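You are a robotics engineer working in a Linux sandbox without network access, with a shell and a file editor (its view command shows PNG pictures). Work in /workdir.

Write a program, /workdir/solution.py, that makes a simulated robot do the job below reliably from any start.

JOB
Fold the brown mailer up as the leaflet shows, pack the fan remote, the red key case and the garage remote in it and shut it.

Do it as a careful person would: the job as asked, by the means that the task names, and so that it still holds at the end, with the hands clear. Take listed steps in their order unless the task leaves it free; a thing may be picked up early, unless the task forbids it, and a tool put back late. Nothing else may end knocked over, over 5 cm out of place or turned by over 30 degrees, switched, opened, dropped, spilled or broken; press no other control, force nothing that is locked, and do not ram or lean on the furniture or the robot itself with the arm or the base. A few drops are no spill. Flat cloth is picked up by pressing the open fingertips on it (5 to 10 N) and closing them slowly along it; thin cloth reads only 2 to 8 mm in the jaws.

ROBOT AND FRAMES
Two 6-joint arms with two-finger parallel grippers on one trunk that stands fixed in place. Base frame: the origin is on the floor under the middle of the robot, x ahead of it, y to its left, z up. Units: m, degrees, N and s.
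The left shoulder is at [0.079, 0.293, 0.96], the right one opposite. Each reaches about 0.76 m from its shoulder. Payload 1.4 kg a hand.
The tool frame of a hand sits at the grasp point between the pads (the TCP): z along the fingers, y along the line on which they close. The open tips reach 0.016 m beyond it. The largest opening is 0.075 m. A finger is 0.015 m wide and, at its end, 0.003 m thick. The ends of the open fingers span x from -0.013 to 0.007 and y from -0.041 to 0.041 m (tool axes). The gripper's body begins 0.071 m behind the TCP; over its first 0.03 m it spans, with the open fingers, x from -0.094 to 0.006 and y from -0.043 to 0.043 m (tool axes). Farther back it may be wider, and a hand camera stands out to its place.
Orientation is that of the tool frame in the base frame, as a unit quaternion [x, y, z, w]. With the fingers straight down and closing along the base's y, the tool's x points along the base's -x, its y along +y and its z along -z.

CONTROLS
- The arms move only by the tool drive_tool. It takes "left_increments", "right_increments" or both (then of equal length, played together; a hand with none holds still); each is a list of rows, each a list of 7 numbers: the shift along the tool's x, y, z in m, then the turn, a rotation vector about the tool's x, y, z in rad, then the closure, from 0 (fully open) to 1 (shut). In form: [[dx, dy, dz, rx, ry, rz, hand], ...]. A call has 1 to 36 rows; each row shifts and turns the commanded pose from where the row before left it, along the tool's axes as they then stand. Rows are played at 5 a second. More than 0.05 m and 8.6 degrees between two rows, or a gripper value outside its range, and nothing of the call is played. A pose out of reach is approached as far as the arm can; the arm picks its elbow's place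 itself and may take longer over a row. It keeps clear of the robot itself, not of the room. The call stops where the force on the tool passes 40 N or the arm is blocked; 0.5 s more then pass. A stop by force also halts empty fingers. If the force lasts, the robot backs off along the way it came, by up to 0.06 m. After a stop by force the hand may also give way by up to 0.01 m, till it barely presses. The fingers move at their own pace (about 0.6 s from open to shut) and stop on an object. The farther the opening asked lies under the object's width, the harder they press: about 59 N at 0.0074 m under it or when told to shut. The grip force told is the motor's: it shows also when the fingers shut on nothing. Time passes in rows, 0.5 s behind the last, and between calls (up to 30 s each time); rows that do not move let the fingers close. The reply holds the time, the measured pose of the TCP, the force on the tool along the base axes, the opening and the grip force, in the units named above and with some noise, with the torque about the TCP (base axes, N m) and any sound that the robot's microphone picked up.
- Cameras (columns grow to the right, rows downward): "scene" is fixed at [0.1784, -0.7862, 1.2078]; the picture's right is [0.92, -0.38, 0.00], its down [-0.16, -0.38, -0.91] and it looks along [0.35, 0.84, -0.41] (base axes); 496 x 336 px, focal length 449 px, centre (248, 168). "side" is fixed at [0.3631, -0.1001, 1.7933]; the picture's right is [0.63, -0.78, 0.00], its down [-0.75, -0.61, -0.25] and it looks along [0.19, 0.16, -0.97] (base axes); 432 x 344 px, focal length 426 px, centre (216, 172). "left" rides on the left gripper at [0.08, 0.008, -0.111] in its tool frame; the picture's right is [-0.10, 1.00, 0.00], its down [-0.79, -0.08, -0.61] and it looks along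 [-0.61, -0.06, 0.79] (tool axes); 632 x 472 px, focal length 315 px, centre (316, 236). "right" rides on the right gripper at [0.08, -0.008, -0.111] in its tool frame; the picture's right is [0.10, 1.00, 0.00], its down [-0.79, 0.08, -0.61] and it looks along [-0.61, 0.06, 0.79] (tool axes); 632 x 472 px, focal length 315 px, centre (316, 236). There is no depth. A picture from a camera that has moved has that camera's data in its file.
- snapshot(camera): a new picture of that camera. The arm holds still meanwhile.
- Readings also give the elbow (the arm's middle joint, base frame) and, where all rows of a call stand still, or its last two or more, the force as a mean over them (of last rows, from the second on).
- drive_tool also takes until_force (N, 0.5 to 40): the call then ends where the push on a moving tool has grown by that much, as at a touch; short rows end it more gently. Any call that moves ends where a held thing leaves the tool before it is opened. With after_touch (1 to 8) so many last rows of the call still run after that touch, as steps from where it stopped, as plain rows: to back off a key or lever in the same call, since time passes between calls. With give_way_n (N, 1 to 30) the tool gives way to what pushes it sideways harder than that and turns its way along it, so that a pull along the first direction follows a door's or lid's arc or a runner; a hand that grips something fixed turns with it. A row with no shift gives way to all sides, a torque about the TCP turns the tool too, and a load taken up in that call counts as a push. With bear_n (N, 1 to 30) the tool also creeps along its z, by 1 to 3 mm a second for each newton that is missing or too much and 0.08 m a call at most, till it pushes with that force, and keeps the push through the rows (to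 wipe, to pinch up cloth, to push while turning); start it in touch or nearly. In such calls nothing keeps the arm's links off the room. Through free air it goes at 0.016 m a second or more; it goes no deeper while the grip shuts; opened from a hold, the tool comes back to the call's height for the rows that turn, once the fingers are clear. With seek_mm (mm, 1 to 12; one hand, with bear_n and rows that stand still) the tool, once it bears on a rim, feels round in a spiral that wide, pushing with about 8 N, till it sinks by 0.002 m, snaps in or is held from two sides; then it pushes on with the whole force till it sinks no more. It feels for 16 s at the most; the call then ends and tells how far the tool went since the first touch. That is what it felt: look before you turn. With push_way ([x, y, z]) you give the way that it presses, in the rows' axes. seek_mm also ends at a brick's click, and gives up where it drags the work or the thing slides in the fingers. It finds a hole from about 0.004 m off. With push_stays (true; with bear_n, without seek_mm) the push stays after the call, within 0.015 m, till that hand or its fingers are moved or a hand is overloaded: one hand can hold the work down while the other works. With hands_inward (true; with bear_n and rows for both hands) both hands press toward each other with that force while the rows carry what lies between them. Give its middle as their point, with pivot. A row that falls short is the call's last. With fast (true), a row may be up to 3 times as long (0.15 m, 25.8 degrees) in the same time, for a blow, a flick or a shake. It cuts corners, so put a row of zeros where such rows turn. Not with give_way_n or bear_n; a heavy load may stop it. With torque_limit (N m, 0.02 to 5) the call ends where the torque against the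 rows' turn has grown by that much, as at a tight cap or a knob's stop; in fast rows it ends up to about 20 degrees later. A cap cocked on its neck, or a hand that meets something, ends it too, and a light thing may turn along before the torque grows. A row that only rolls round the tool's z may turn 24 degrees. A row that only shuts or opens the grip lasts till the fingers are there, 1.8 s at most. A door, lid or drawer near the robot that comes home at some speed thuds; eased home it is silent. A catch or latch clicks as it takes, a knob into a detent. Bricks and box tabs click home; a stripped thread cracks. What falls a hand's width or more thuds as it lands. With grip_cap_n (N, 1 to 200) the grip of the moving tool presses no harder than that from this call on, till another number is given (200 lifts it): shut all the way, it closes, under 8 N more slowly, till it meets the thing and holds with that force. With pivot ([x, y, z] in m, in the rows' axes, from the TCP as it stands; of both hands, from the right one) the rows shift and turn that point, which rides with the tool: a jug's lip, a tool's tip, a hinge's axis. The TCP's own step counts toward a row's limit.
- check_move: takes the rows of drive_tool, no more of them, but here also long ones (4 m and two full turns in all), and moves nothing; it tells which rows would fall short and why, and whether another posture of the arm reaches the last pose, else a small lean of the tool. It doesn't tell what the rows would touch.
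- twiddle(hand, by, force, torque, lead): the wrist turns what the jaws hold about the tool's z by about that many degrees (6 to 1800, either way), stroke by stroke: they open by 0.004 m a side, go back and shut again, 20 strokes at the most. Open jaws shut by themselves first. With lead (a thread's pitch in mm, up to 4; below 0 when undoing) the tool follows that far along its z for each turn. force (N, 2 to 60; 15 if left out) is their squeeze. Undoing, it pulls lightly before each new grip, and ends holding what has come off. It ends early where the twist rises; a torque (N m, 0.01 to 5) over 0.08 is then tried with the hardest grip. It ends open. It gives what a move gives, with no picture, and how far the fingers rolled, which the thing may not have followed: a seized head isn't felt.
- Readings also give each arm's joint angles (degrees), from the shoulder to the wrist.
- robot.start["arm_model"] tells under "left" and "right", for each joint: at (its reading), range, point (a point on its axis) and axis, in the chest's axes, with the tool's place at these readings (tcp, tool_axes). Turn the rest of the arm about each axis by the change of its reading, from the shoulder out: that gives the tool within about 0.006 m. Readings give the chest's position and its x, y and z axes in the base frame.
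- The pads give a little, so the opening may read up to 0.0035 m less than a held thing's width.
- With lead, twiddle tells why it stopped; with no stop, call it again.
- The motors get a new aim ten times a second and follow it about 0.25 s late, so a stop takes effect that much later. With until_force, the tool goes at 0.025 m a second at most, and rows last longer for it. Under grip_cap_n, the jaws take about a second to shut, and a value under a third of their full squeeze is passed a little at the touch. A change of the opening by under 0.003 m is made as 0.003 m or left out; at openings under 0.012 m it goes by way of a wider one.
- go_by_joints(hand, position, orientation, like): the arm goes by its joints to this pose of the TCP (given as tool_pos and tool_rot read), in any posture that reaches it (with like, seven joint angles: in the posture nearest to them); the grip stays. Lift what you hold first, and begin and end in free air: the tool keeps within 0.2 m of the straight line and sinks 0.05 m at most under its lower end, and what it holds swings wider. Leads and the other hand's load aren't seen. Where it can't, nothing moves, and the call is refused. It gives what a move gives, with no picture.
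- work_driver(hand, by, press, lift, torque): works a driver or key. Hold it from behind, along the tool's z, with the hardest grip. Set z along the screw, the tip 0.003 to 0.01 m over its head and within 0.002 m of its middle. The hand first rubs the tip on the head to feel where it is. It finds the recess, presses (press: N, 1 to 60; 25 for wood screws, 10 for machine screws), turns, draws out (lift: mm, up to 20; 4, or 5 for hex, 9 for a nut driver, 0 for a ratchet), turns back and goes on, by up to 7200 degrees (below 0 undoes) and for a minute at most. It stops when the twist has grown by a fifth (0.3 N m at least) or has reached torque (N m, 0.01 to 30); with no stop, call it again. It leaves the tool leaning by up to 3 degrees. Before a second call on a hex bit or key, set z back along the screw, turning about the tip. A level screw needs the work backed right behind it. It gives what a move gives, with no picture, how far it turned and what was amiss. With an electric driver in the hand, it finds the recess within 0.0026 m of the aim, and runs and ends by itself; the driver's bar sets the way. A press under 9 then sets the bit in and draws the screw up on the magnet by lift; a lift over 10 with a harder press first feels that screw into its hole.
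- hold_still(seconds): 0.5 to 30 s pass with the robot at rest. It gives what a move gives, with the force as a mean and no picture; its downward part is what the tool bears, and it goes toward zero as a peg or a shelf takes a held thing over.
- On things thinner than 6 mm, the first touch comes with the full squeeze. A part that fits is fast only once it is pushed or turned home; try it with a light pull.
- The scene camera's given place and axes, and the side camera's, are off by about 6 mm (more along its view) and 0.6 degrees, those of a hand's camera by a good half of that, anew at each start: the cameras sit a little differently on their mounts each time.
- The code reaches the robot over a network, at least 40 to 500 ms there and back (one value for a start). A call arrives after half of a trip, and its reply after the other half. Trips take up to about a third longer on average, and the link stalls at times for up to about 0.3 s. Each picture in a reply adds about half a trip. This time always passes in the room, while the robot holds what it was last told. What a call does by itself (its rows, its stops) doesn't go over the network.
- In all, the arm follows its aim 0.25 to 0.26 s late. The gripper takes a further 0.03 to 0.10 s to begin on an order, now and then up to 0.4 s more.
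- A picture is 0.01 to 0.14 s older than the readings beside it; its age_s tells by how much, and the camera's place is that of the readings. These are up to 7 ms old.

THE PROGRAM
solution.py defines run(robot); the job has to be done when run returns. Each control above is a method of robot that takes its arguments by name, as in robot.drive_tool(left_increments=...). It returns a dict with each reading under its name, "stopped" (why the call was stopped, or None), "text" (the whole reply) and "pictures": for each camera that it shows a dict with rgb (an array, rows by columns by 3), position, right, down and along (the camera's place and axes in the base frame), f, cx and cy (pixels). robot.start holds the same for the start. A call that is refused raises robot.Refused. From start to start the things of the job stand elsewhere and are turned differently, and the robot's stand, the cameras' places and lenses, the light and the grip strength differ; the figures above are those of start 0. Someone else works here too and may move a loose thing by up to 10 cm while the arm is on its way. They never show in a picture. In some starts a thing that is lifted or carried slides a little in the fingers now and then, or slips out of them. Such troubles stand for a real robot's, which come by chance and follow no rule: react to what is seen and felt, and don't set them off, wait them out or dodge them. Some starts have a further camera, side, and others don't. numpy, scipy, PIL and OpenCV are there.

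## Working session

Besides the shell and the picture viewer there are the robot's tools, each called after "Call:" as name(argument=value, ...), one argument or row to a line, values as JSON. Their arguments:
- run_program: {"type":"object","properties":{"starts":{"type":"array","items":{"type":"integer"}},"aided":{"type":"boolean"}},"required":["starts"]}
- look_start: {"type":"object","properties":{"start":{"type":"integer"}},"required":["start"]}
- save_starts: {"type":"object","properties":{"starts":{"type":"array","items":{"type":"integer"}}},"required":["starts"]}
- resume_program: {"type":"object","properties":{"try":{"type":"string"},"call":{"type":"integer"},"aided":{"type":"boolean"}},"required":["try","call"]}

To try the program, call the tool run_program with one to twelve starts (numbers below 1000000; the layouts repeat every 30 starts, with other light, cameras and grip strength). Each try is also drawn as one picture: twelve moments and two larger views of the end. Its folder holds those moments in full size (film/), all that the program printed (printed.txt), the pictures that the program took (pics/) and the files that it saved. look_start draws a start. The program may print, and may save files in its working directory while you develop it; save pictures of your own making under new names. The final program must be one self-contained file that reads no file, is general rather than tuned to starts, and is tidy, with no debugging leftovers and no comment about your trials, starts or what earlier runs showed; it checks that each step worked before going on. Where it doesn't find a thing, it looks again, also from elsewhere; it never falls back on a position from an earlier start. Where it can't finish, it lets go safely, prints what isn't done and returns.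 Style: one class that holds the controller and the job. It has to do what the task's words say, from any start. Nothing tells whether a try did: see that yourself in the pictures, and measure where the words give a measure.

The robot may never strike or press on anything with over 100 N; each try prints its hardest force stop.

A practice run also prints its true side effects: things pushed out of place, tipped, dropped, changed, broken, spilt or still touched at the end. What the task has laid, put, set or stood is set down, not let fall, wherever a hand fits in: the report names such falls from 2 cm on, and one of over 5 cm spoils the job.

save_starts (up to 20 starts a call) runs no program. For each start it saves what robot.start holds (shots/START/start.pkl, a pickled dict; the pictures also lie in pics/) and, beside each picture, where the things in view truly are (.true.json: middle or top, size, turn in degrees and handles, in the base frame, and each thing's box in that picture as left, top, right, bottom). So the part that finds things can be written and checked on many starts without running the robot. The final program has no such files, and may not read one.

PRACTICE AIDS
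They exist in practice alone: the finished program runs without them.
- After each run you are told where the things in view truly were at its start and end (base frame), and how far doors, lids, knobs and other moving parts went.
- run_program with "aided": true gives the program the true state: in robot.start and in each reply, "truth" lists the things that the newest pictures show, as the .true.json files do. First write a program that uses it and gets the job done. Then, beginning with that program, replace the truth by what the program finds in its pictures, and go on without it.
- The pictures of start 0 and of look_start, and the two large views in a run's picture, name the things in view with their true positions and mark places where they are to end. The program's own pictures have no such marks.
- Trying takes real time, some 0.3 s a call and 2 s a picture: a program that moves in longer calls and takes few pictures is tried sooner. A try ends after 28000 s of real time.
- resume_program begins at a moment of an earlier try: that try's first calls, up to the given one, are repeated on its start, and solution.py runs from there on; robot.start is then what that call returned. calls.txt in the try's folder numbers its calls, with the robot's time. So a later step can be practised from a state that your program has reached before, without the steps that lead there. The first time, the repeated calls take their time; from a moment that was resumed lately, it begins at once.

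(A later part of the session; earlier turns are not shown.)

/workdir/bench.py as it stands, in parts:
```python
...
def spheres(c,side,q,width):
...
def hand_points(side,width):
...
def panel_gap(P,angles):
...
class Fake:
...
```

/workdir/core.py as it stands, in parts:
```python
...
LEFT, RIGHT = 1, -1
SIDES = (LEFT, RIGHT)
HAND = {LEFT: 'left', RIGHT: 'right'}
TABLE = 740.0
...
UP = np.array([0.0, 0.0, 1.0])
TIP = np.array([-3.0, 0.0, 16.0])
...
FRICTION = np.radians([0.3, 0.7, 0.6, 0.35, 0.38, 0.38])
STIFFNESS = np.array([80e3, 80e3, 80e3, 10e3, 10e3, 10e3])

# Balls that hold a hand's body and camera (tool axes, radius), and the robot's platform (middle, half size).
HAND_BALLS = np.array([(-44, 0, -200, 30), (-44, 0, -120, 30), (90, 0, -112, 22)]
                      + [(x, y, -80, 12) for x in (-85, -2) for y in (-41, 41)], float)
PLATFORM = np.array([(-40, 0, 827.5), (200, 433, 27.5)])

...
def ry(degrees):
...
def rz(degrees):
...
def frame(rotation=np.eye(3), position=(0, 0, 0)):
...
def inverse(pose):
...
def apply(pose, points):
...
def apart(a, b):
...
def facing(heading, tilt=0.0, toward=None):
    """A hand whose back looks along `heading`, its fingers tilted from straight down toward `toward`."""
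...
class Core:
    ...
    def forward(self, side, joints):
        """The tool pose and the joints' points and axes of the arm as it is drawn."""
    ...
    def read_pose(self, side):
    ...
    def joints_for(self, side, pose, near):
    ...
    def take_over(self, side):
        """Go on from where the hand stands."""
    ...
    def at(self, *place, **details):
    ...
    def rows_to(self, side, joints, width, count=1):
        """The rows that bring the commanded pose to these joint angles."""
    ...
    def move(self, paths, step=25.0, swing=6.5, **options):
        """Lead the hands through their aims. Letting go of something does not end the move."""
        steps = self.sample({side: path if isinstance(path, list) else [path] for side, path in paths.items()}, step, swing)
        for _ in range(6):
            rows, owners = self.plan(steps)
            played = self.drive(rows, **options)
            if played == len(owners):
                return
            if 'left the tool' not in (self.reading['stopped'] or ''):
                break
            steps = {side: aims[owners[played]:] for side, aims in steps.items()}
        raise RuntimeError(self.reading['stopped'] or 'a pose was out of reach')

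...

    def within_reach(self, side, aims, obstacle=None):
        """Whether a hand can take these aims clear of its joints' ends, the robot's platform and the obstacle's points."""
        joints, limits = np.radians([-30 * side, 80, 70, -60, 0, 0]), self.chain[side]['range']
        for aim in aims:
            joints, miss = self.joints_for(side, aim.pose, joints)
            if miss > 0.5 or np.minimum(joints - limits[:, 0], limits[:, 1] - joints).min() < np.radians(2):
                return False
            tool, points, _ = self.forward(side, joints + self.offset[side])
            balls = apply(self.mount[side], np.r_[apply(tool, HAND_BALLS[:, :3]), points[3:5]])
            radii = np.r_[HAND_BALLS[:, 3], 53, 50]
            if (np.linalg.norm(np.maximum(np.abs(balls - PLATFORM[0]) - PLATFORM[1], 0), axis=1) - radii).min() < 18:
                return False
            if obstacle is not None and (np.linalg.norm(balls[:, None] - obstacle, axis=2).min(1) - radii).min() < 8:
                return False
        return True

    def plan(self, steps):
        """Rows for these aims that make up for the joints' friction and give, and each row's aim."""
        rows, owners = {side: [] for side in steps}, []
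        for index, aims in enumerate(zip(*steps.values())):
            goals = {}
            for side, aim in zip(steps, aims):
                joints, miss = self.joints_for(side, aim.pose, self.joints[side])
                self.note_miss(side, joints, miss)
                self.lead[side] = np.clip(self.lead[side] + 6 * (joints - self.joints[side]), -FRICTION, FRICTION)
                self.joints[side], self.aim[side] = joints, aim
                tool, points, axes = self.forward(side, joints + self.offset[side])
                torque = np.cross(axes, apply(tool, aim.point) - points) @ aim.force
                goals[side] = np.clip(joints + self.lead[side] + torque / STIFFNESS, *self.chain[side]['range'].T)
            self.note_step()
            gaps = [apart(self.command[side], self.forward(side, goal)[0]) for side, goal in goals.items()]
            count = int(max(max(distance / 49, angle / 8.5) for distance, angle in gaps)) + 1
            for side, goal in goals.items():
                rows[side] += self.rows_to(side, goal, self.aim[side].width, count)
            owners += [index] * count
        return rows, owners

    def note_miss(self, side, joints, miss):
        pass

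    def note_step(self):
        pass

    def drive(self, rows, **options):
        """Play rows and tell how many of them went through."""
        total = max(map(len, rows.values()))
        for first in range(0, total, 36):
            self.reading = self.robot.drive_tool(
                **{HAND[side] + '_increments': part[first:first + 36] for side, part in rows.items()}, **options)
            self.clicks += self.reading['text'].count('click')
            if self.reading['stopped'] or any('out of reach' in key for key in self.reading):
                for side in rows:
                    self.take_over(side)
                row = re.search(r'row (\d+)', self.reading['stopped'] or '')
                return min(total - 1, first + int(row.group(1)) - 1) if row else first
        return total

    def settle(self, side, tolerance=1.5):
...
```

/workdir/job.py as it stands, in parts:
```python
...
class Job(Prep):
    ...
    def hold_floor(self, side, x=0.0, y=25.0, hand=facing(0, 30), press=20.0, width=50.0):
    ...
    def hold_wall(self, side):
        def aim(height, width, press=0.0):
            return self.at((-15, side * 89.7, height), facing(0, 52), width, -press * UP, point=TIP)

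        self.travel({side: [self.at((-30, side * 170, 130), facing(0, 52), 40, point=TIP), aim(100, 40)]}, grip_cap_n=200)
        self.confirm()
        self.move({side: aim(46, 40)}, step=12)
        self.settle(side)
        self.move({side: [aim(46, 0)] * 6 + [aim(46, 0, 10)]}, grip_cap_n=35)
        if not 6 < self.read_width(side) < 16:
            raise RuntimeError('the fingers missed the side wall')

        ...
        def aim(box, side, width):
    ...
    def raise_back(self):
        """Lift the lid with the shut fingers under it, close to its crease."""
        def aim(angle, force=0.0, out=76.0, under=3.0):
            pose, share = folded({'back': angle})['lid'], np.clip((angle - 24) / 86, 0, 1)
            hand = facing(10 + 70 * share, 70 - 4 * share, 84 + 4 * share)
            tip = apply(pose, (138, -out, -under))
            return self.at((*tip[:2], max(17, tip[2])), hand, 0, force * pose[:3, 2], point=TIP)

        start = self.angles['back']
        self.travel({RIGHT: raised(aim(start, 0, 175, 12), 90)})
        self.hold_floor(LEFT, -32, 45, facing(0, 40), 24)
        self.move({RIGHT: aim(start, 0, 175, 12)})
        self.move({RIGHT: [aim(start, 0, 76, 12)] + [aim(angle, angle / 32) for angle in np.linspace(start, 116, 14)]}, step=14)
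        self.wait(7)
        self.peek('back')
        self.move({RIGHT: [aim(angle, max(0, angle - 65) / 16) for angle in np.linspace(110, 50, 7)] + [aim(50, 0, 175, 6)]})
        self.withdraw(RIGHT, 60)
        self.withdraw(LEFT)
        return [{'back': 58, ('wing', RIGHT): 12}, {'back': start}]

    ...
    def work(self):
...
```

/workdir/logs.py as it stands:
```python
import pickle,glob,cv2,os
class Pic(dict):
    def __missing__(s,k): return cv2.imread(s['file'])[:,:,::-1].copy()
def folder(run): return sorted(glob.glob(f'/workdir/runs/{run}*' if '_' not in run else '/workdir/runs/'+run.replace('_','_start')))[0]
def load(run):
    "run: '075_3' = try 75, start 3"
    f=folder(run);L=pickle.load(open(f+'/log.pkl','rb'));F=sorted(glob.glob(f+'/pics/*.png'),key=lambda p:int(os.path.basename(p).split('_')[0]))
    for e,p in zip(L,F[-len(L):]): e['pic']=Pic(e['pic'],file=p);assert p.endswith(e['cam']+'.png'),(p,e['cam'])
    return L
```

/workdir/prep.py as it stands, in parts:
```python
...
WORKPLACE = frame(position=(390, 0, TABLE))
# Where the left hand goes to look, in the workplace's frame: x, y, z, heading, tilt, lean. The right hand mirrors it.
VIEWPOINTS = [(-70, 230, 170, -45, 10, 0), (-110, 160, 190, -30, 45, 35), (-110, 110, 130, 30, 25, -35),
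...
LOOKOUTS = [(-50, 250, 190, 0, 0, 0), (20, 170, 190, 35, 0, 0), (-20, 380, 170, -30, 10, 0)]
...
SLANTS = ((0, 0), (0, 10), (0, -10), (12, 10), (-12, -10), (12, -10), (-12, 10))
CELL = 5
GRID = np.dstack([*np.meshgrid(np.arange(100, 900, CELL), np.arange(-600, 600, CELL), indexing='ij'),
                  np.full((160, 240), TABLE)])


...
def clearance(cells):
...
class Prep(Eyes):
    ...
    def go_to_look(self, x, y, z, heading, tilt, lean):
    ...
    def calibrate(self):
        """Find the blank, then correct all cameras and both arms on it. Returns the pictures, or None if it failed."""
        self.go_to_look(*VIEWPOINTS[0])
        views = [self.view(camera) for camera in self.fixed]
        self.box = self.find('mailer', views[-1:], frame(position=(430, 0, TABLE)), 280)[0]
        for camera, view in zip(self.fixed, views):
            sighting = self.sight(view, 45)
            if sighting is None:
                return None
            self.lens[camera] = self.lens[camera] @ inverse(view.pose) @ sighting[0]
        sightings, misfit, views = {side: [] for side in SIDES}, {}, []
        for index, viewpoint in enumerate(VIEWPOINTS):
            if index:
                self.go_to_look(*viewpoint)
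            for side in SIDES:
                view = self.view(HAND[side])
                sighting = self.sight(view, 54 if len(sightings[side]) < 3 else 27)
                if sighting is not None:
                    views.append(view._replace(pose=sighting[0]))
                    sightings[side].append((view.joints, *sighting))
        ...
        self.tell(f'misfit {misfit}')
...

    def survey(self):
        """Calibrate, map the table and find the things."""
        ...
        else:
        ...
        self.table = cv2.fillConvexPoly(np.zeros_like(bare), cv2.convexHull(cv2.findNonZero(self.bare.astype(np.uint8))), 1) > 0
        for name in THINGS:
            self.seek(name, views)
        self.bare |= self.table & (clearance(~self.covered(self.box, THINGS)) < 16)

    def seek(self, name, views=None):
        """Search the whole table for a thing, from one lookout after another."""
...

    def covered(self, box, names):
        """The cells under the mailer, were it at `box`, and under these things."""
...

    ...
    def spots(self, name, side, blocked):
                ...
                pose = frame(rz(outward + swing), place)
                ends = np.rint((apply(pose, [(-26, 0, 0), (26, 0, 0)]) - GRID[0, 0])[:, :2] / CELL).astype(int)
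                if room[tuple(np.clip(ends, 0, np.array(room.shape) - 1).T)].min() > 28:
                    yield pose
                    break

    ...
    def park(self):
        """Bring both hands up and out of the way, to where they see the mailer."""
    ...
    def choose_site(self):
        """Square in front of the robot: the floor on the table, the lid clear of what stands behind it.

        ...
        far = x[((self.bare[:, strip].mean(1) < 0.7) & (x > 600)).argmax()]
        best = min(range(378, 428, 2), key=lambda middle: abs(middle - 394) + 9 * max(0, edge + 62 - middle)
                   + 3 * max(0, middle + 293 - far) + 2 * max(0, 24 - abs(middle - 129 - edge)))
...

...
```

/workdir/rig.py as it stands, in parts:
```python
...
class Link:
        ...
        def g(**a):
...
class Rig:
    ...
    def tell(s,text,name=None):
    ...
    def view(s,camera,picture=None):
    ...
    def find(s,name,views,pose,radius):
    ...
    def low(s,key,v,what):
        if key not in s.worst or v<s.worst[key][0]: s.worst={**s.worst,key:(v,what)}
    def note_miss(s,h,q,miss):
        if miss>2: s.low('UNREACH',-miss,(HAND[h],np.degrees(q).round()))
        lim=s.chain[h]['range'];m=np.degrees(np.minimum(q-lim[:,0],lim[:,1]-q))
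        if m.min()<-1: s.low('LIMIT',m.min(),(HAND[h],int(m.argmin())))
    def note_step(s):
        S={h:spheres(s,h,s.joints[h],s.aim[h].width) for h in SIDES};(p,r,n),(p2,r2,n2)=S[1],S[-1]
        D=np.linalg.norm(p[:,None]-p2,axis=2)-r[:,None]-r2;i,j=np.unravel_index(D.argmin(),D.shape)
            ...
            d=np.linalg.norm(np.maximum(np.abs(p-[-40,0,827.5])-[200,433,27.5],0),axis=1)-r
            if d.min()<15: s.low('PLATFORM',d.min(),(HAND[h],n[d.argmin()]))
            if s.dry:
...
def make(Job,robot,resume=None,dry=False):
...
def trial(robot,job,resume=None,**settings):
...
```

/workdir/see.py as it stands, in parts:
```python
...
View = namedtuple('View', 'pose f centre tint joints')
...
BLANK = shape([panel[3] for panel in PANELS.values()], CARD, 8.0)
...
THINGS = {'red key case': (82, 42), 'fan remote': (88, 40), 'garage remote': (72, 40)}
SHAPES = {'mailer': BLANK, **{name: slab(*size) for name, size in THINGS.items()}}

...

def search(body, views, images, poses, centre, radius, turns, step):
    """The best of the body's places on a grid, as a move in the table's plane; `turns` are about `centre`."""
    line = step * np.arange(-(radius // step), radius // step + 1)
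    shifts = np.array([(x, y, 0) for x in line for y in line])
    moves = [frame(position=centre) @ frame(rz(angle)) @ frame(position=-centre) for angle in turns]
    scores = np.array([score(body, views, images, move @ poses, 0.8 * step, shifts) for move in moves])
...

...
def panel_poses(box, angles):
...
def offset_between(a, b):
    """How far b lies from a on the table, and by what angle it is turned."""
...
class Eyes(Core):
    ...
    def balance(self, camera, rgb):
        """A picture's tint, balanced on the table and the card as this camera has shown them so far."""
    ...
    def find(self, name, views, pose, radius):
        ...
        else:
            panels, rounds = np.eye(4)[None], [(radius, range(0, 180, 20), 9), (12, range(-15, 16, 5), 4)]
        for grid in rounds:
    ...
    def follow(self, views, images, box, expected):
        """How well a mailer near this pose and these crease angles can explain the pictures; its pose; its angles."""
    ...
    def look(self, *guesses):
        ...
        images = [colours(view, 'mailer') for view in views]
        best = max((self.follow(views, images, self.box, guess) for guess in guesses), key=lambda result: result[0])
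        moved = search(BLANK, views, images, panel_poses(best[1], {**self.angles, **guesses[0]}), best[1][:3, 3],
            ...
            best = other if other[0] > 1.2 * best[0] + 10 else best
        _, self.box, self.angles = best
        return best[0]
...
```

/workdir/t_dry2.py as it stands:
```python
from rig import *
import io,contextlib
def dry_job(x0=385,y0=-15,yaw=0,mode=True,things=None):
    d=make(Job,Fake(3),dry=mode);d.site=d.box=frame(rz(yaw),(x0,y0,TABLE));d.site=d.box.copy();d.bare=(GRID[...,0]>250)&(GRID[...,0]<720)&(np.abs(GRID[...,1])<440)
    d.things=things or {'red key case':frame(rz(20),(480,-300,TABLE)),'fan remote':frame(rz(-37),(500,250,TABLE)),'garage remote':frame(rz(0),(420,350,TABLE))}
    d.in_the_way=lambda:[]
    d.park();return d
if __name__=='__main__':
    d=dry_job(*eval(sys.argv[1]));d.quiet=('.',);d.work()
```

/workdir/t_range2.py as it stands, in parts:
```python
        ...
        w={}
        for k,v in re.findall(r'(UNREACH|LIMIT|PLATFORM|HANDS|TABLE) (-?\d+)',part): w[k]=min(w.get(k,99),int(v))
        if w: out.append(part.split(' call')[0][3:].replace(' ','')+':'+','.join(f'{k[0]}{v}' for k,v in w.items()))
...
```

View /workdir/v/a.png

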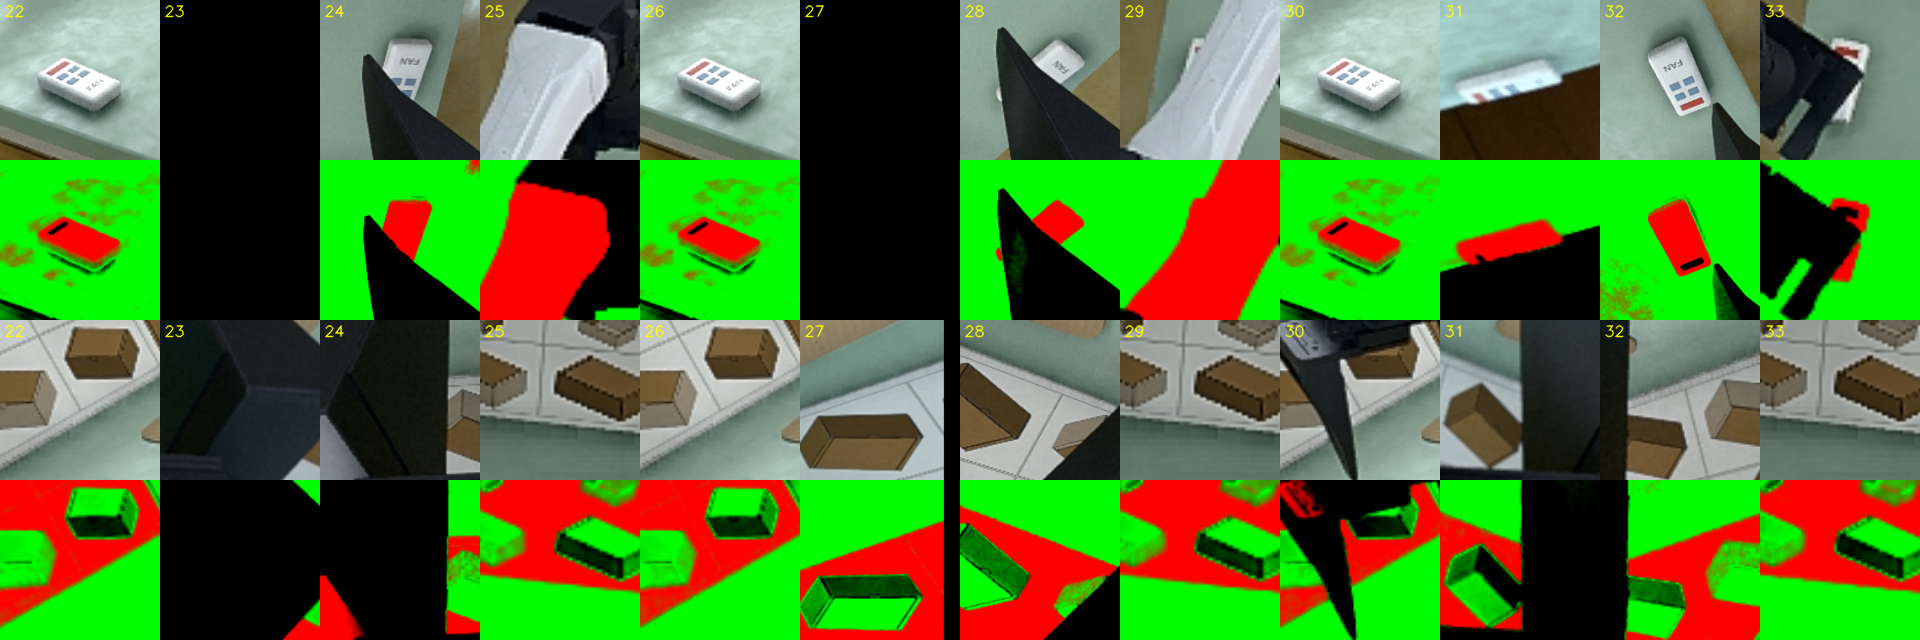

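```bash
cd /workdir && cat > /tmp/a.py <<'E'
import sys; sys.path.insert(0,'/workdir')
from rig import *
from logs import *
ims=[]
for r in ('075_23','075_14','075_18','075_0','075_7','075_3'):
    st=pickle.load(open(folder(r)+'/mark_01.pkl','rb'));b=st['bare']
    op=clearance(clearance(~b)<35)>=35
    im=np.dstack([b*200+op*55,op*200,st['table']*90]).astype(np.uint8)
    for e in load(r)[:30]:
        for t in e['truth']:
            if t['name'] in THINGS or 'mailer' not in t['name']:
                p=(apply(st['gauge'],1000*np.array(t['centre']))-GRID[0,0])/CELL;cv2.circle(im,(int(p[1]),int(p[0])),2,(0,0,255),-1)
    ims.append(cv2.resize(im[::-1,::-1],None,fx=2,fy=2,interpolation=0))
cv2.imwrite('v/a.png',np.vstack([np.hstack(ims[:3]),np.hstack(ims[3:])]))
E
python3 /tmp/a.py
python3 - <<'E'
def sub(f,a,b):
    s=open(f).read();assert s.count(a)==1,(f,a,s.count(a));open(f,'w').write(s.replace(a,b))
sub('/workdir/core.py',"self.note_step()\n","self.note_step(goals)\n")
sub('/workdir/core.py',"def note_step(self):","def note_step(self, goals):")
sub('/workdir/rig.py',"""    def note_step(s):
        S={h:spheres(s,h,s.joints[h],s.aim[h].width) for h in SIDES}""","""    def note_step(s,goals):
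        s.goals={**getattr(s,'goals',s.joints),**goals}
        S={h:spheres(s,h,s.goals[h],s.aim[h].width) for h in SIDES}""")
E
cat > /tmp/b.py <<'E'
import sys; sys.path.insert(0,'/workdir')
from rig import *
from logs import *
for r,m in (('075_start3','05'),('075_start0','06')):
    d=make(Job,Fake(3),(r,m),dry=True);d.hold_floor(LEFT,-32,45,facing(0,40),24) if 0 else None
    for f in (0,6,12,15,18,21,24):
        d.move({1:d.at((-32,45,2),facing(0,40),50,-f*UP)}) ;p,rr,n=spheres(d,1,d.goals[1],50);g=np.linalg.norm(np.maximum(np.abs(p-PLATFORM[0])-PLATFORM[1],0),axis=1)-rr;print(r,f,g.min().round(),n[g.argmin()],p[g.argmin()])
E
python3 /tmp/b.py | grep -v WARN
```

```text
075_start3 0 57.0 cam [231.5  51.8 784.3]
075_start3 6 42.0 cam [213.7  68.  777.2]
075_start3 12 29.0 cam [196.   84.  772.6]
075_start3 15 24.0 cam [187.3  92.  771.3]
075_start3 18 19.0 cam [178.7  99.8 770.5]
075_start3 21 15.0 cam [170.2 107.4 770.4]
075_start3 24 13.0 cam [161.9 114.9 770.8]
075_start0 0 47.0 cam [221.   50.2 783. ]
075_start0 6 33.0 cam [203.3  65.5 777. ]
075_start0 12 21.0 cam [185.9  80.6 773.3]
075_start0 15 17.0 cam [177.3  88.  772.4]
075_start0 18 13.0 cam [168.8  95.3 772. ]
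075_start0 21 12.0 cam [160.6 102.5 772.1]
075_start0 24 11.0 cam [152.4 109.5 772.8]
```

View /workdir/v/a.png

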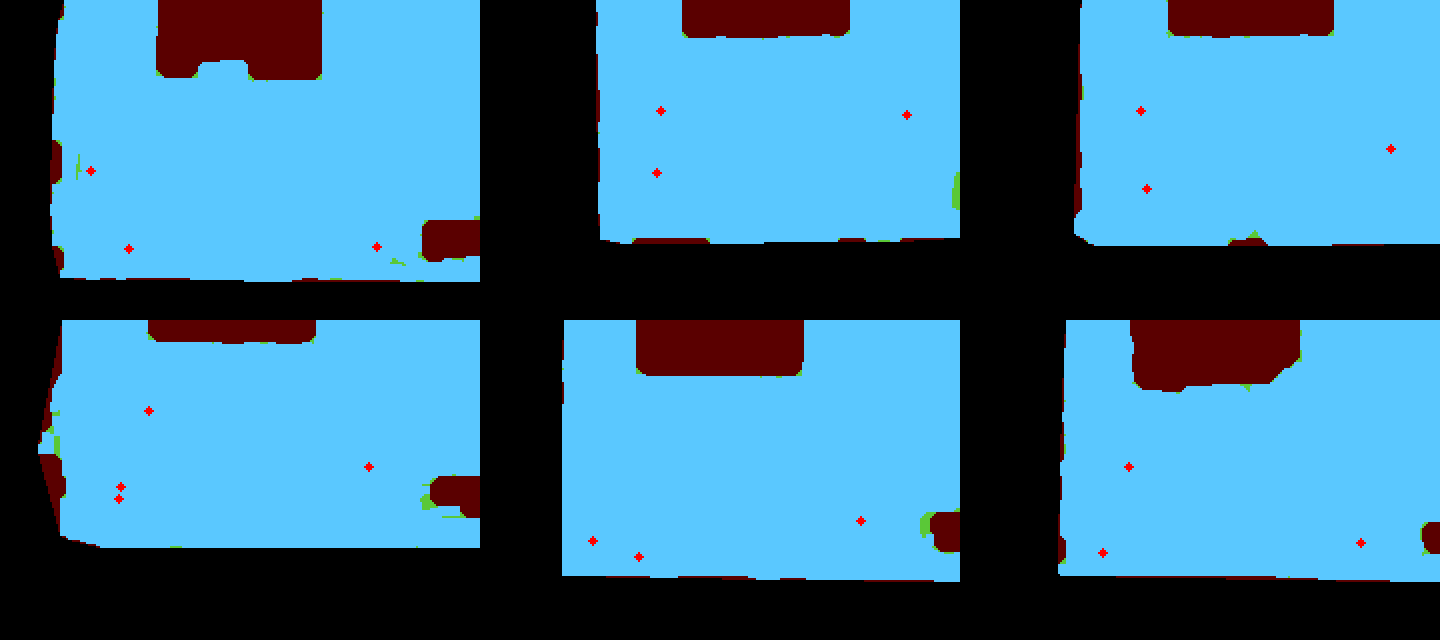

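```bash
cd /workdir && grep -h "STOP" runs/0*/printed.txt | sed 's/STOP [0-9]* //; s/row [0-9]*/row N/; s/left hand/X/; s/right hand/X/; s/[0-9.]\+ /# /g' | sort | uniq -c | sort -rn | cut -c1-420 | head -6; sed -n '/== 01/,$p' runs/075_start18/trace.txt | grep -v "^  !" | cut -c1-170 | sed -n '1,34p'; grep -h "pinch w" -A1 runs/075_start{0,7,14}/trace.txt | cut -c1-120 | grep -v "^--"
```

```text
      7   stopped in row N (X): the force on the tool passed its limit at # N (the readings are from after the stop); the commanded pose is now the measured one
      6   stopped in row N (X): the held thing left the tool; the commanded pose is now the measured one
      1 # # #  stopped in row N (X): the force on the tool passed its limit at # N (the readings are from after the stop); the commanded pose is now the measured one
== 01 put_aside fan remote call 37 t 37.6 real 54
  37 aside fan remote left [426.6 131.1] 20 -> [490. 250.] -7
  42 hover fan remote 83 0.7 -0.1 | err [-1.9  0.4] 0.9
  60 [30] t70 q485 [480. -53.] -107  | err [-0.3 -0.1] -0.0
  63 locate fan remote [486.9 247.4] 103 | err [-2.   0.2] 0.4
== 02 drag call 63 t 69.9 real 87
  75 [41] t92 q436 [400. -10.] -72  | err [-0.6 -0.3] 0.9
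== 03 drag call 75 t 92.1 real 128
  87 [49] t112 q122 [379.  -8.] -32  | err [-3.3  1.8] -1.6
== 04 drag call 87 t 111.6 real 164
  99 [57] t129 q10 [374. -10.] -0  | err [0.8 2.7] -2.3
== 05 drag call 99 t 129.3 real 191
  110 [65] t143 q421 [393. -18.] 3  | err [-0.2  0.2] 0.3
== 06 drag call 110 t 143.1 real 212
  121 [73] t157 q424 [390. -18.] -0  | err [-0.1  0.5] 0.3
== 07 lift_back call 121 t 156.9 real 229
  135 . [81] pinch w 61.2 inside 1.5 -> 42.9:  d[-1.  1.] -0 tilt 0
  143 [82] t192 q400 [388. -17.] -1  | err [ 0.1 -0.3] 0.0
== 08 lift_back call 143 t 191.9 real 264
  156 . [90] pinch w 58.1 inside -0.8 -> 55.4: BW35 RBE11 d[-1.  0.] -0 tilt 0
  164 [91] t227 q353 [388. -16.] -1  | err [ 0.4 -0.8] 0.2
== 09 lift_back call 164 t 226.6 real 298
  179 . [99] pinch w 55.4 inside 0.6 -> 55.4: BW53 d[-1.  2.] -1 tilt 0
  187 [100] t259 q343 [386. -15.] -1 RBE4 | err [-0.1 -0.4] 0.6
== 10 raise_back call 187 t 259.4 real 334
raise_back: a pose was out of reach
  WARN 195 PLATFORM 8 ('left', 'cam')
  STOP 195 stopped in row 1 (left hand): the force on the tool passed its limit at 40 N (the readings are from after the stop); the commanded
  201 [107] t278 q346 [388. -16.] -1 RBE4 | err [0.6 0.3] 0.8
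== 11 raise_back call 201 t 278.1 real 350
raise_back: a pose was out of reach
  WARN 209 PLATFORM 6 ('left', 'cam')
  214 [114] t295 q237 [389. -16.] -1 BW20 RBE4 | err [-0.1 -0. ] 0.8
== 12 raise_back call 214 t 295.2 real 366
  89 . [48] pinch w 61.2 inside 2.6 -> 42.3: BW4 d[-2.  1.] 0 tilt 0
  97 [49] t122 q304 [393. -14.] -0  | err [ 0.1 -0.7] 0.3
  111 . [57] pinch w 60.9 inside 3.5 -> 55.3: BW41 RBE14 d[-1.  2.] -0 tilt 1
  119 [58] t157 q285 [392. -13.] -0  | err [ 0.9 -0.5] -0.0
  133 . [66] pinch w 54.9 inside 1.4 -> 54.9: BW55 d[-2.  1.] -1 tilt 0
  141 [67] t188 q261 [390. -12.] -1 RBE4 | err [ 0.6 -0.1] 0.2
  73 . [46] pinch w 58.1 inside -0.3 -> 54.7: BW33 RBE9 d[-1.  1.] 0 tilt 0
  81 [47] t131 q465 [405. -14.] -0  | err [1.  0.5] -0.2
  93 . [55] pinch w 57.5 inside 3.2 -> 55.1: BW50 RBE7 d[-2.  1.] -1 tilt 0
  101 [56] t170 q465 [403. -12.] -1  | err [ 0.3 -0.1] 0.3
  127 . [69] pinch w 59.2 inside 0.5 -> 41.2:  d[ 0. -1.] 0 tilt 0
  135 [70] t187 q356 [395. -16.] 1  | err [-0.2  0.8] -0.2
  150 . [78] pinch w 60.8 inside 2.1 -> 55.2: BW36 RBE15 d[-1. -1.] 0 tilt 0
  158 [79] t226 q339 [393. -16.] 1 RBE4 | err [0.1 0.8] 0.4
  173 . [87] pinch w 57.3 inside 4.3 -> 55.5: BW51 RBE12 d[-2.  0.] -0 tilt 0
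  181 [88] t265 q317 [391. -14.] -0 RBE4 | err [0.3 0.4] -0.4
```

```bash
cd /workdir && cat > ed.py <<'E'
def sub(f,a,b):
    s=open('/workdir/'+f).read();assert s.count(a)==1,(f,a,s.count(a));open('/workdir/'+f,'w').write(s.replace(a,b))
def between(f,a,b,new):
    s=open('/workdir/'+f).read();i=s.index(a);j=s.index(b,i) if b else len(s);open('/workdir/'+f,'w').write(s[:i]+new+s[j:])
E
python3 - <<'E'
from ed import *
between('core.py',"    def within_reach(","    def note_miss(",'''    def balls(self, side, joints):
        """The middles of the balls that hold a hand and its wrist, and their gap to the robot's platform."""
        tool, points, _ = self.forward(side, joints)
        middles = np.r_[apply(tool, HAND_BALLS), points[3:5]]
        return middles, (np.linalg.norm(np.maximum(np.abs(middles - PLATFORM[0]) - PLATFORM[1], 0), axis=1) - RADII).min()

    def within_reach(self, side, aims, obstacle=None):
        """Whether a hand can take these aims clear of its joints' ends, the robot's platform and the obstacle's points."""
        joints, limits = np.radians([-30 * side, 80, 70, -60, 0, 0]), self.chain[side]['range']
        for aim in aims:
            joints, miss = self.joints_for(side, aim.pose, joints)
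            middles, gap = self.balls(side, joints)
            if miss > 0.5 or gap < 18 or np.minimum(joints - limits[:, 0], limits[:, 1] - joints).min() < np.radians(2):
                return False
            middles = apply(aim.pose @ inverse(self.forward(side, joints)[0]), middles)
            if obstacle is not None and (np.linalg.norm(middles[:, None] - obstacle, axis=2).min(1) - RADII).min() < 8:
                return False
        return True

    def goal_for(self, side, aim):
        """The joint angles to command for an aim, given the joints' friction and give.

        Near the robot's platform the hand is stood up a little, about its working point.
        """
        pivot = frame(position=apply(aim.pose, aim.point))
        for lean in range(30):
            joints, miss = self.joints_for(side, pivot @ frame(ry(lean)) @ inverse(pivot) @ aim.pose, self.joints[side])
            lead = np.clip(self.lead[side] + 6 * (joints - self.joints[side]), -FRICTION, FRICTION)
            tool, points, axes = self.forward(side, joints + self.offset[side])
            torque = np.cross(axes, apply(tool, aim.point) - points) @ aim.force
            goal = np.clip(joints + lead + torque / STIFFNESS, *self.chain[side]['range'].T)
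            if self.balls(side, goal)[1] > 13:
                break
        self.note_miss(side, joints, miss, lean)
        self.joints[side], self.lead[side], self.aim[side] = joints, lead, aim
        return goal

    def plan(self, steps):
        """The rows for these aims, and each row's aim."""
        rows, owners = {side: [] for side in steps}, []
        for index, aims in enumerate(zip(*steps.values())):
            goals = {side: self.goal_for(side, aim) for side, aim in zip(steps, aims)}
            self.note_step(goals)
            gaps = [apart(self.command[side], self.forward(side, goal)[0]) for side, goal in goals.items()]
            count = int(max(max(distance / 49, angle / 8.5) for distance, angle in gaps)) + 1
            for side, goal in goals.items():
                rows[side] += self.rows_to(side, goal, self.aim[side].width, count)
            owners += [index] * count
        return rows, owners

''')
sub('core.py',"def note_miss(self, side, joints, miss):","def note_miss(self, side, joints, miss, lean):")
sub('rig.py',"    def note_miss(s,h,q,miss):\n","    def note_miss(s,h,q,miss,lean):\n        if lean: s.low('STOOD',-lean,HAND[h])\n")
sub('rig.py',"            if d.min()<15: s.low('PLATFORM'","            if d.min()<12: s.low('PLATFORM'")
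between('core.py',"# Balls that hold","PLATFORM = ",'''# Balls that hold a hand's body and camera (tool axes), their radii and the wrist's; the robot's platform (middle, half size).
HAND_BALLS = [(-44, 0, -200), (-44, 0, -120), (90, 0, -112)] + [(x, y, -80) for x in (-85, -2) for y in (-41, 41)]
RADII = np.array([30, 30, 22, 12, 12, 12, 12, 53, 50])
''')
sub('core.py',"""            if self.reading['stopped'] or any('out of reach' in key for key in self.reading):
                for side in rows:
                    self.take_over(side)
                row = re.search(r'row (\\d+)', self.reading['stopped'] or '')
                return min(total - 1, first + int(row.group(1)) - 1) if row else first
        return total
""","""            if self.reading['stopped']:
                for side in rows:
                    self.take_over(side)
                row = re.search(r'row (\\d+)', self.reading['stopped'])
                return min(total - 1, first + int(row.group(1)) - 1) if row else first
            if any('out of reach' in key for key in self.reading):
                for side in rows:
                    self.relax(side)
                raise RuntimeError('a pose was out of reach')
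        return total

    def relax(self, side):
        \"\"\"Command the pose in which the hand stands.\"\"\"
        hand = HAND[side]
        with suppress(self.robot.Refused):
            self.reading = self.robot.go_by_joints(hand=hand, position=self.reading[hand + '_tool_pos'],
                                                   orientation=self.reading[hand + '_tool_rot'], like=self.reading[hand + '_joint angles'])
        self.take_over(side)
""")
sub('core.py',"""            if 'left the tool' not in (self.reading['stopped'] or ''):""","""            if 'left the tool' not in self.reading['stopped']:""")
sub('core.py',"raise RuntimeError(self.reading['stopped'] or 'a pose was out of reach')","raise RuntimeError(self.reading['stopped'])")
# seeing
sub('see.py','''def search(body, views, images, poses, centre, radius, turns, step):
    """The best of the body's places on a grid, as a move in the table's plane; `turns` are about `centre`."""
    line = step * np.arange(-(radius // step), radius // step + 1)
    shifts = np.array([(x, y, 0) for x in line for y in line])
''','''def on_map(cells, points):
    index = np.clip(np.rint((points - GRID[0, 0])[..., :2] / CELL).astype(int), 0, np.array(cells.shape) - 1)
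    return cells[index[..., 0], index[..., 1]]


def search(body, views, images, poses, centre, radius, turns, step, allowed=None):
    """The best of the body's places on a grid, as a move in the table's plane; `turns` are about `centre`."""
    line = step * np.arange(-(radius // step), radius // step + 1)
    shifts = np.array([(x, y, 0) for x in line for y in line])
    if allowed is not None:
        shifts = shifts[on_map(allowed, centre + shifts) | ~shifts.any(1)]
''')
grid='''CELL = 5
GRID = np.dstack([*np.meshgrid(np.arange(100, 900, CELL), np.arange(-600, 600, CELL), indexing='ij'),
                  np.full((160, 240), TABLE)])
'''
sub('prep.py',grid,'')
sub('see.py',"SHAPES = {'mailer'",grid+"SHAPES = {'mailer'")
sub('see.py',"[(radius, range(0, 180, 20), 9), (12","[(radius, range(0, 180, 20), 9, self.open_table), (12")
sub('prep.py',"""                ends = np.rint((apply(pose, [(-26, 0, 0), (26, 0, 0)]) - GRID[0, 0])[:, :2] / CELL).astype(int)
                if room[tuple(np.clip(ends, 0, np.array(room.shape) - 1).T)].min() > 28:
""","""                if on_map(room, apply(pose, [(-26, 0, 0), (26, 0, 0)])).min() > 28:
""")
between('see.py',"        best = max((self.follow(","        _, self.box, self.angles = best",'''        best, guess = max(((self.follow(views, images, self.box, guess), guess) for guess in guesses), key=lambda pair: pair[0][0])
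        moved = search(BLANK, views, images, panel_poses(best[1], {**self.angles, **guess}), best[1][:3, 3],
                       120, range(-36, 37, 6), 12)[0] @ best[1]
        distance, angle = offset_between(best[1], moved)
        if distance > 15 or abs(angle) > 7:
            other = self.follow(views, images, moved, guess)
            best = other if other[0] > 1.2 * best[0] + 10 else best
        distance, angle = offset_between(self.box, best[1])
        if distance > 8 or abs(angle) > 3:
            best = max((self.follow(views, images, best[1], guess) for guess in guesses), key=lambda result: result[0])
''')
sub('prep.py',"""        for name in THINGS:
            self.seek(name, views)
""","""        self.open_table = clearance(clearance(clearance(~(self.bare | self.covered(self.box, []))) < 35) >= 35) > 10
        for name in THINGS:
            self.seek(name, views + earlier[-len(self.fixed):])
""")
between('prep.py',"    def seek(","    def covered(",'''    def seek(self, name, views=()):
        """Search the whole table for a thing, from one lookout after another."""
        views = list(views)
        for index, lookout in enumerate(LOOKOUTS):
            if index or not views:
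                self.go_to_look(*lookout)
                views += [self.view(camera) for camera in self.lens]
            pose, found = self.find(name, views, frame(position=(480, 0, TABLE)), 500)
            self.tell(f'seek {name} {pose[:2, 3]} {found:.0f}')
            if found > 45:
                self.things[name] = pose
                return
        raise RuntimeError(f'the {name} was not found')

''')
sub('job.py',"self.hold_floor(LEFT, -32, 45, facing(0, 40), 24)","self.hold_floor(LEFT, -32, 45, facing(-10, 39), 15)")
sub('job.py',"self.at((-15, side * 89.7, height), facing(0, 52)","self.at((-4, side * 89.7, height), facing(0, 51)")
sub('job.py',"[self.at((-30, side * 170, 130), facing(0, 52), 40, point=TIP), aim(100, 40)]","[self.at((-30, side * 170, 130), facing(0, 45), 40, point=TIP), aim(100, 40)]")
sub('t_range2.py',"UNREACH|","STOOD|UNREACH|")
E
python3 t_range2.py "[(392,-15,0),(378,-15,0),(420,-15,0)]"; cat > /tmp/a.py <<'E'
import sys; sys.path.insert(0,'/workdir')
from rig import *
from logs import *
for r in ('075_23','075_14','075_18','075_0','075_7','075_3'):
    st=pickle.load(open(folder(r)+'/mark_01.pkl','rb'));d=Job.__new__(Job);d.__dict__.update(st);L=load(r)
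    d.open_table=clearance(clearance(clearance(~(d.bare))<35)>=35)>10
    V=[View(e['pose'],e['pic']['f'],np.array([e['pic']['cx'],e['pic']['cy']])-0.5,d.balance(e['cam'],e['pic']['rgb']),None) for e in L[22:26]]
    S=pickle.load(open(f"shots/{r[4:]}/start.pkl",'rb'));V+=[Job.view(d,c,S['pictures'][c]) for c in d.fixed];out=[]
    for n in THINGS:
        t=[t for e in L[:26] for t in e['truth'] if t['name']==n][-1];T=d.gauge@frame(rz(t['yaw']+90),[*1000*np.array(t['centre'][:2]),TABLE])
        P,f=d.find(n,V,frame(position=(480,0,TABLE)),500);keep=d.open_table;d.open_table=keep&(np.linalg.norm(GRID-T[:3,3],axis=2)>90);P2,f2=d.find(n,V,frame(position=(480,0,TABLE)),500);d.open_table=keep
        out.append(f'{n[:3]} {f:.0f} err {offset_between(T,P)[0]:.0f} next {f2:.0f}')
    print(r,' | '.join(out))
E
python3 /tmp/a.py
```

```text
(392, -15, 0) raise_back:S-13,T6 lift_front:U-8 raise_side1:S-1 roll_side1:S-1 crease_wing1:S-1 []
(378, -15, 0) raise_back:S-18,T6 lift_front:U-6 fold_ears1:S-1 fold_ears-1:S-1 raise_side-1:S-1 raise_side1:S-15 roll_side1:S-15,H9 bend_flap:S-13 crease_flap:S-13 crease_wing-1:S-13 crease_wing1:S-15 []
(420, -15, 0) raise_back:T6 lift_front:U-13 []
075_23 red 97 err 2 next 0 | fan 66 err 411 next 66 | gar 125 err 1 next 34
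075_14 red 163 err 2 next 0 | fan 156 err 2 next 43 | gar 127 err 2 next 21
075_18 red 164 err 3 next 0 | fan 178 err 2 next 30 | gar 102 err 2 next 30
075_0 red 175 err 2 next 0 | fan 201 err 1 next 60 | gar 94 err 1 next 24
075_7 red 180 err 1 next 0 | fan 106 err 1 next 52 | gar 148 err 5 next 5
075_3 red 117 err 2 next 0 | fan 137 err 1 next 14 | gar 140 err 3 next 7
```

```bash
cd /workdir && python3 - <<'E'
from ed import *
sub('prep.py',"if found > 45:\n                self.things","if found > (13 - 3.5 * index) * len(views):\n                self.things")
sub('prep.py',"range(378, 428, 2), key=lambda middle: abs(middle - 394)","range(386, 428, 2), key=lambda middle: abs(middle - 398)")
sub('job.py',"[aim(46, 0, 10)]}","[aim(46, 0, 8)]}")
E
cat > /tmp/a.py <<'E'
import sys; sys.path.insert(0,'/workdir')
from t_dry2 import *
for a in ((-38,50,facing(-45,42),16,40),(-38,45,facing(-30,42),16,40),(-38,45,facing(-30,39),16,40),(-40,45,facing(-60,42),16,30),(-36,30,facing(-40,42),16,40)):
    print(a[:2],a[3:]);d=dry_job(388,-15,0,'touch');d.angles['back']=110;d.hold_floor(1,*a);print({k:round(v.min()) for k,v in panel_gap(apply(inverse(d.box)@d.aim[1].pose,hand_points(1,40)[0]),d.angles).items() if v.min()<20})
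E
python3 /tmp/a.py
```

```text
(-38, 50) (16, 40)
  WARN 2 touch l TF -0 fing+1
  WARN 3 touch l TF -1 fing+1; touch l LID -0 fing+1
{'floor': 6, 'front': 6, 'lid': 8, 'flap': 19, ('outer', 1): 17, ('wing', 1): 13}
(-38, 45) (16, 40)
  WARN 2 touch l TF -1 fing+1
  WARN 3 touch l TF -0 plate; touch l LID 2 plate
  WARN 4 STOOD -15 left
{'floor': 6, 'front': 6, 'lid': 14, ('outer', 1): 20, ('wing', 1): 15}
(-38, 45) (16, 40)
  WARN 2 touch l TF 0 fing+1
  WARN 3 touch l TF -1 fing+1; touch l LID 0 plate
  WARN 4 STOOD -12 left
{'floor': 7, 'front': 7, 'lid': 9, 'flap': 19, ('wing', 1): 13}
(-40, 45) (16, 30)
  WARN 2 touch l TF -1 fing+1
  WARN 3 touch l TF -1 plate; touch l LID -0 fing+1
  WARN 4 touch l LID 3 plate
{'floor': 6, 'front': 6, 'lid': 6, 'flap': 15, ('wing', 1): 12}
(-36, 30) (16, 40)
  WARN 2 touch l TF -1 fing+1
  WARN 3 touch l TF -1 plate; touch l LID -0 fing+1
  WARN 4 STOOD -1 left
{'floor': 6, 'front': 6, 'lid': 8, 'flap': 18}
```

```bash
cd /workdir && python3 - <<'E'
from ed import *
sub('job.py',"self.hold_floor(LEFT, -32, 45, facing(-10, 39), 15)","self.hold_floor(LEFT, -38, 50, facing(-45, 42), 16, 40)")
E
cat > solution.py <<'E'
import sys; sys.path.insert(0,'/workdir')
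from rig import *
def job(d):
    d.survey();d.site=d.choose_site();d.tell('box','mailer')
    for n in THINGS: d.tell(n,n)
    def show(t): print(t,apart(d.command[1],d.read_pose(1)),d.read_pose(1)[:3,3],d.robot.t)
    show('before');d.relax(1);show('relaxed');print(d.reading['text'][-300:]);d.park();show('parked')
    d.work()
def run(robot): trial(robot,job)
E
```

```text
(no output)
```

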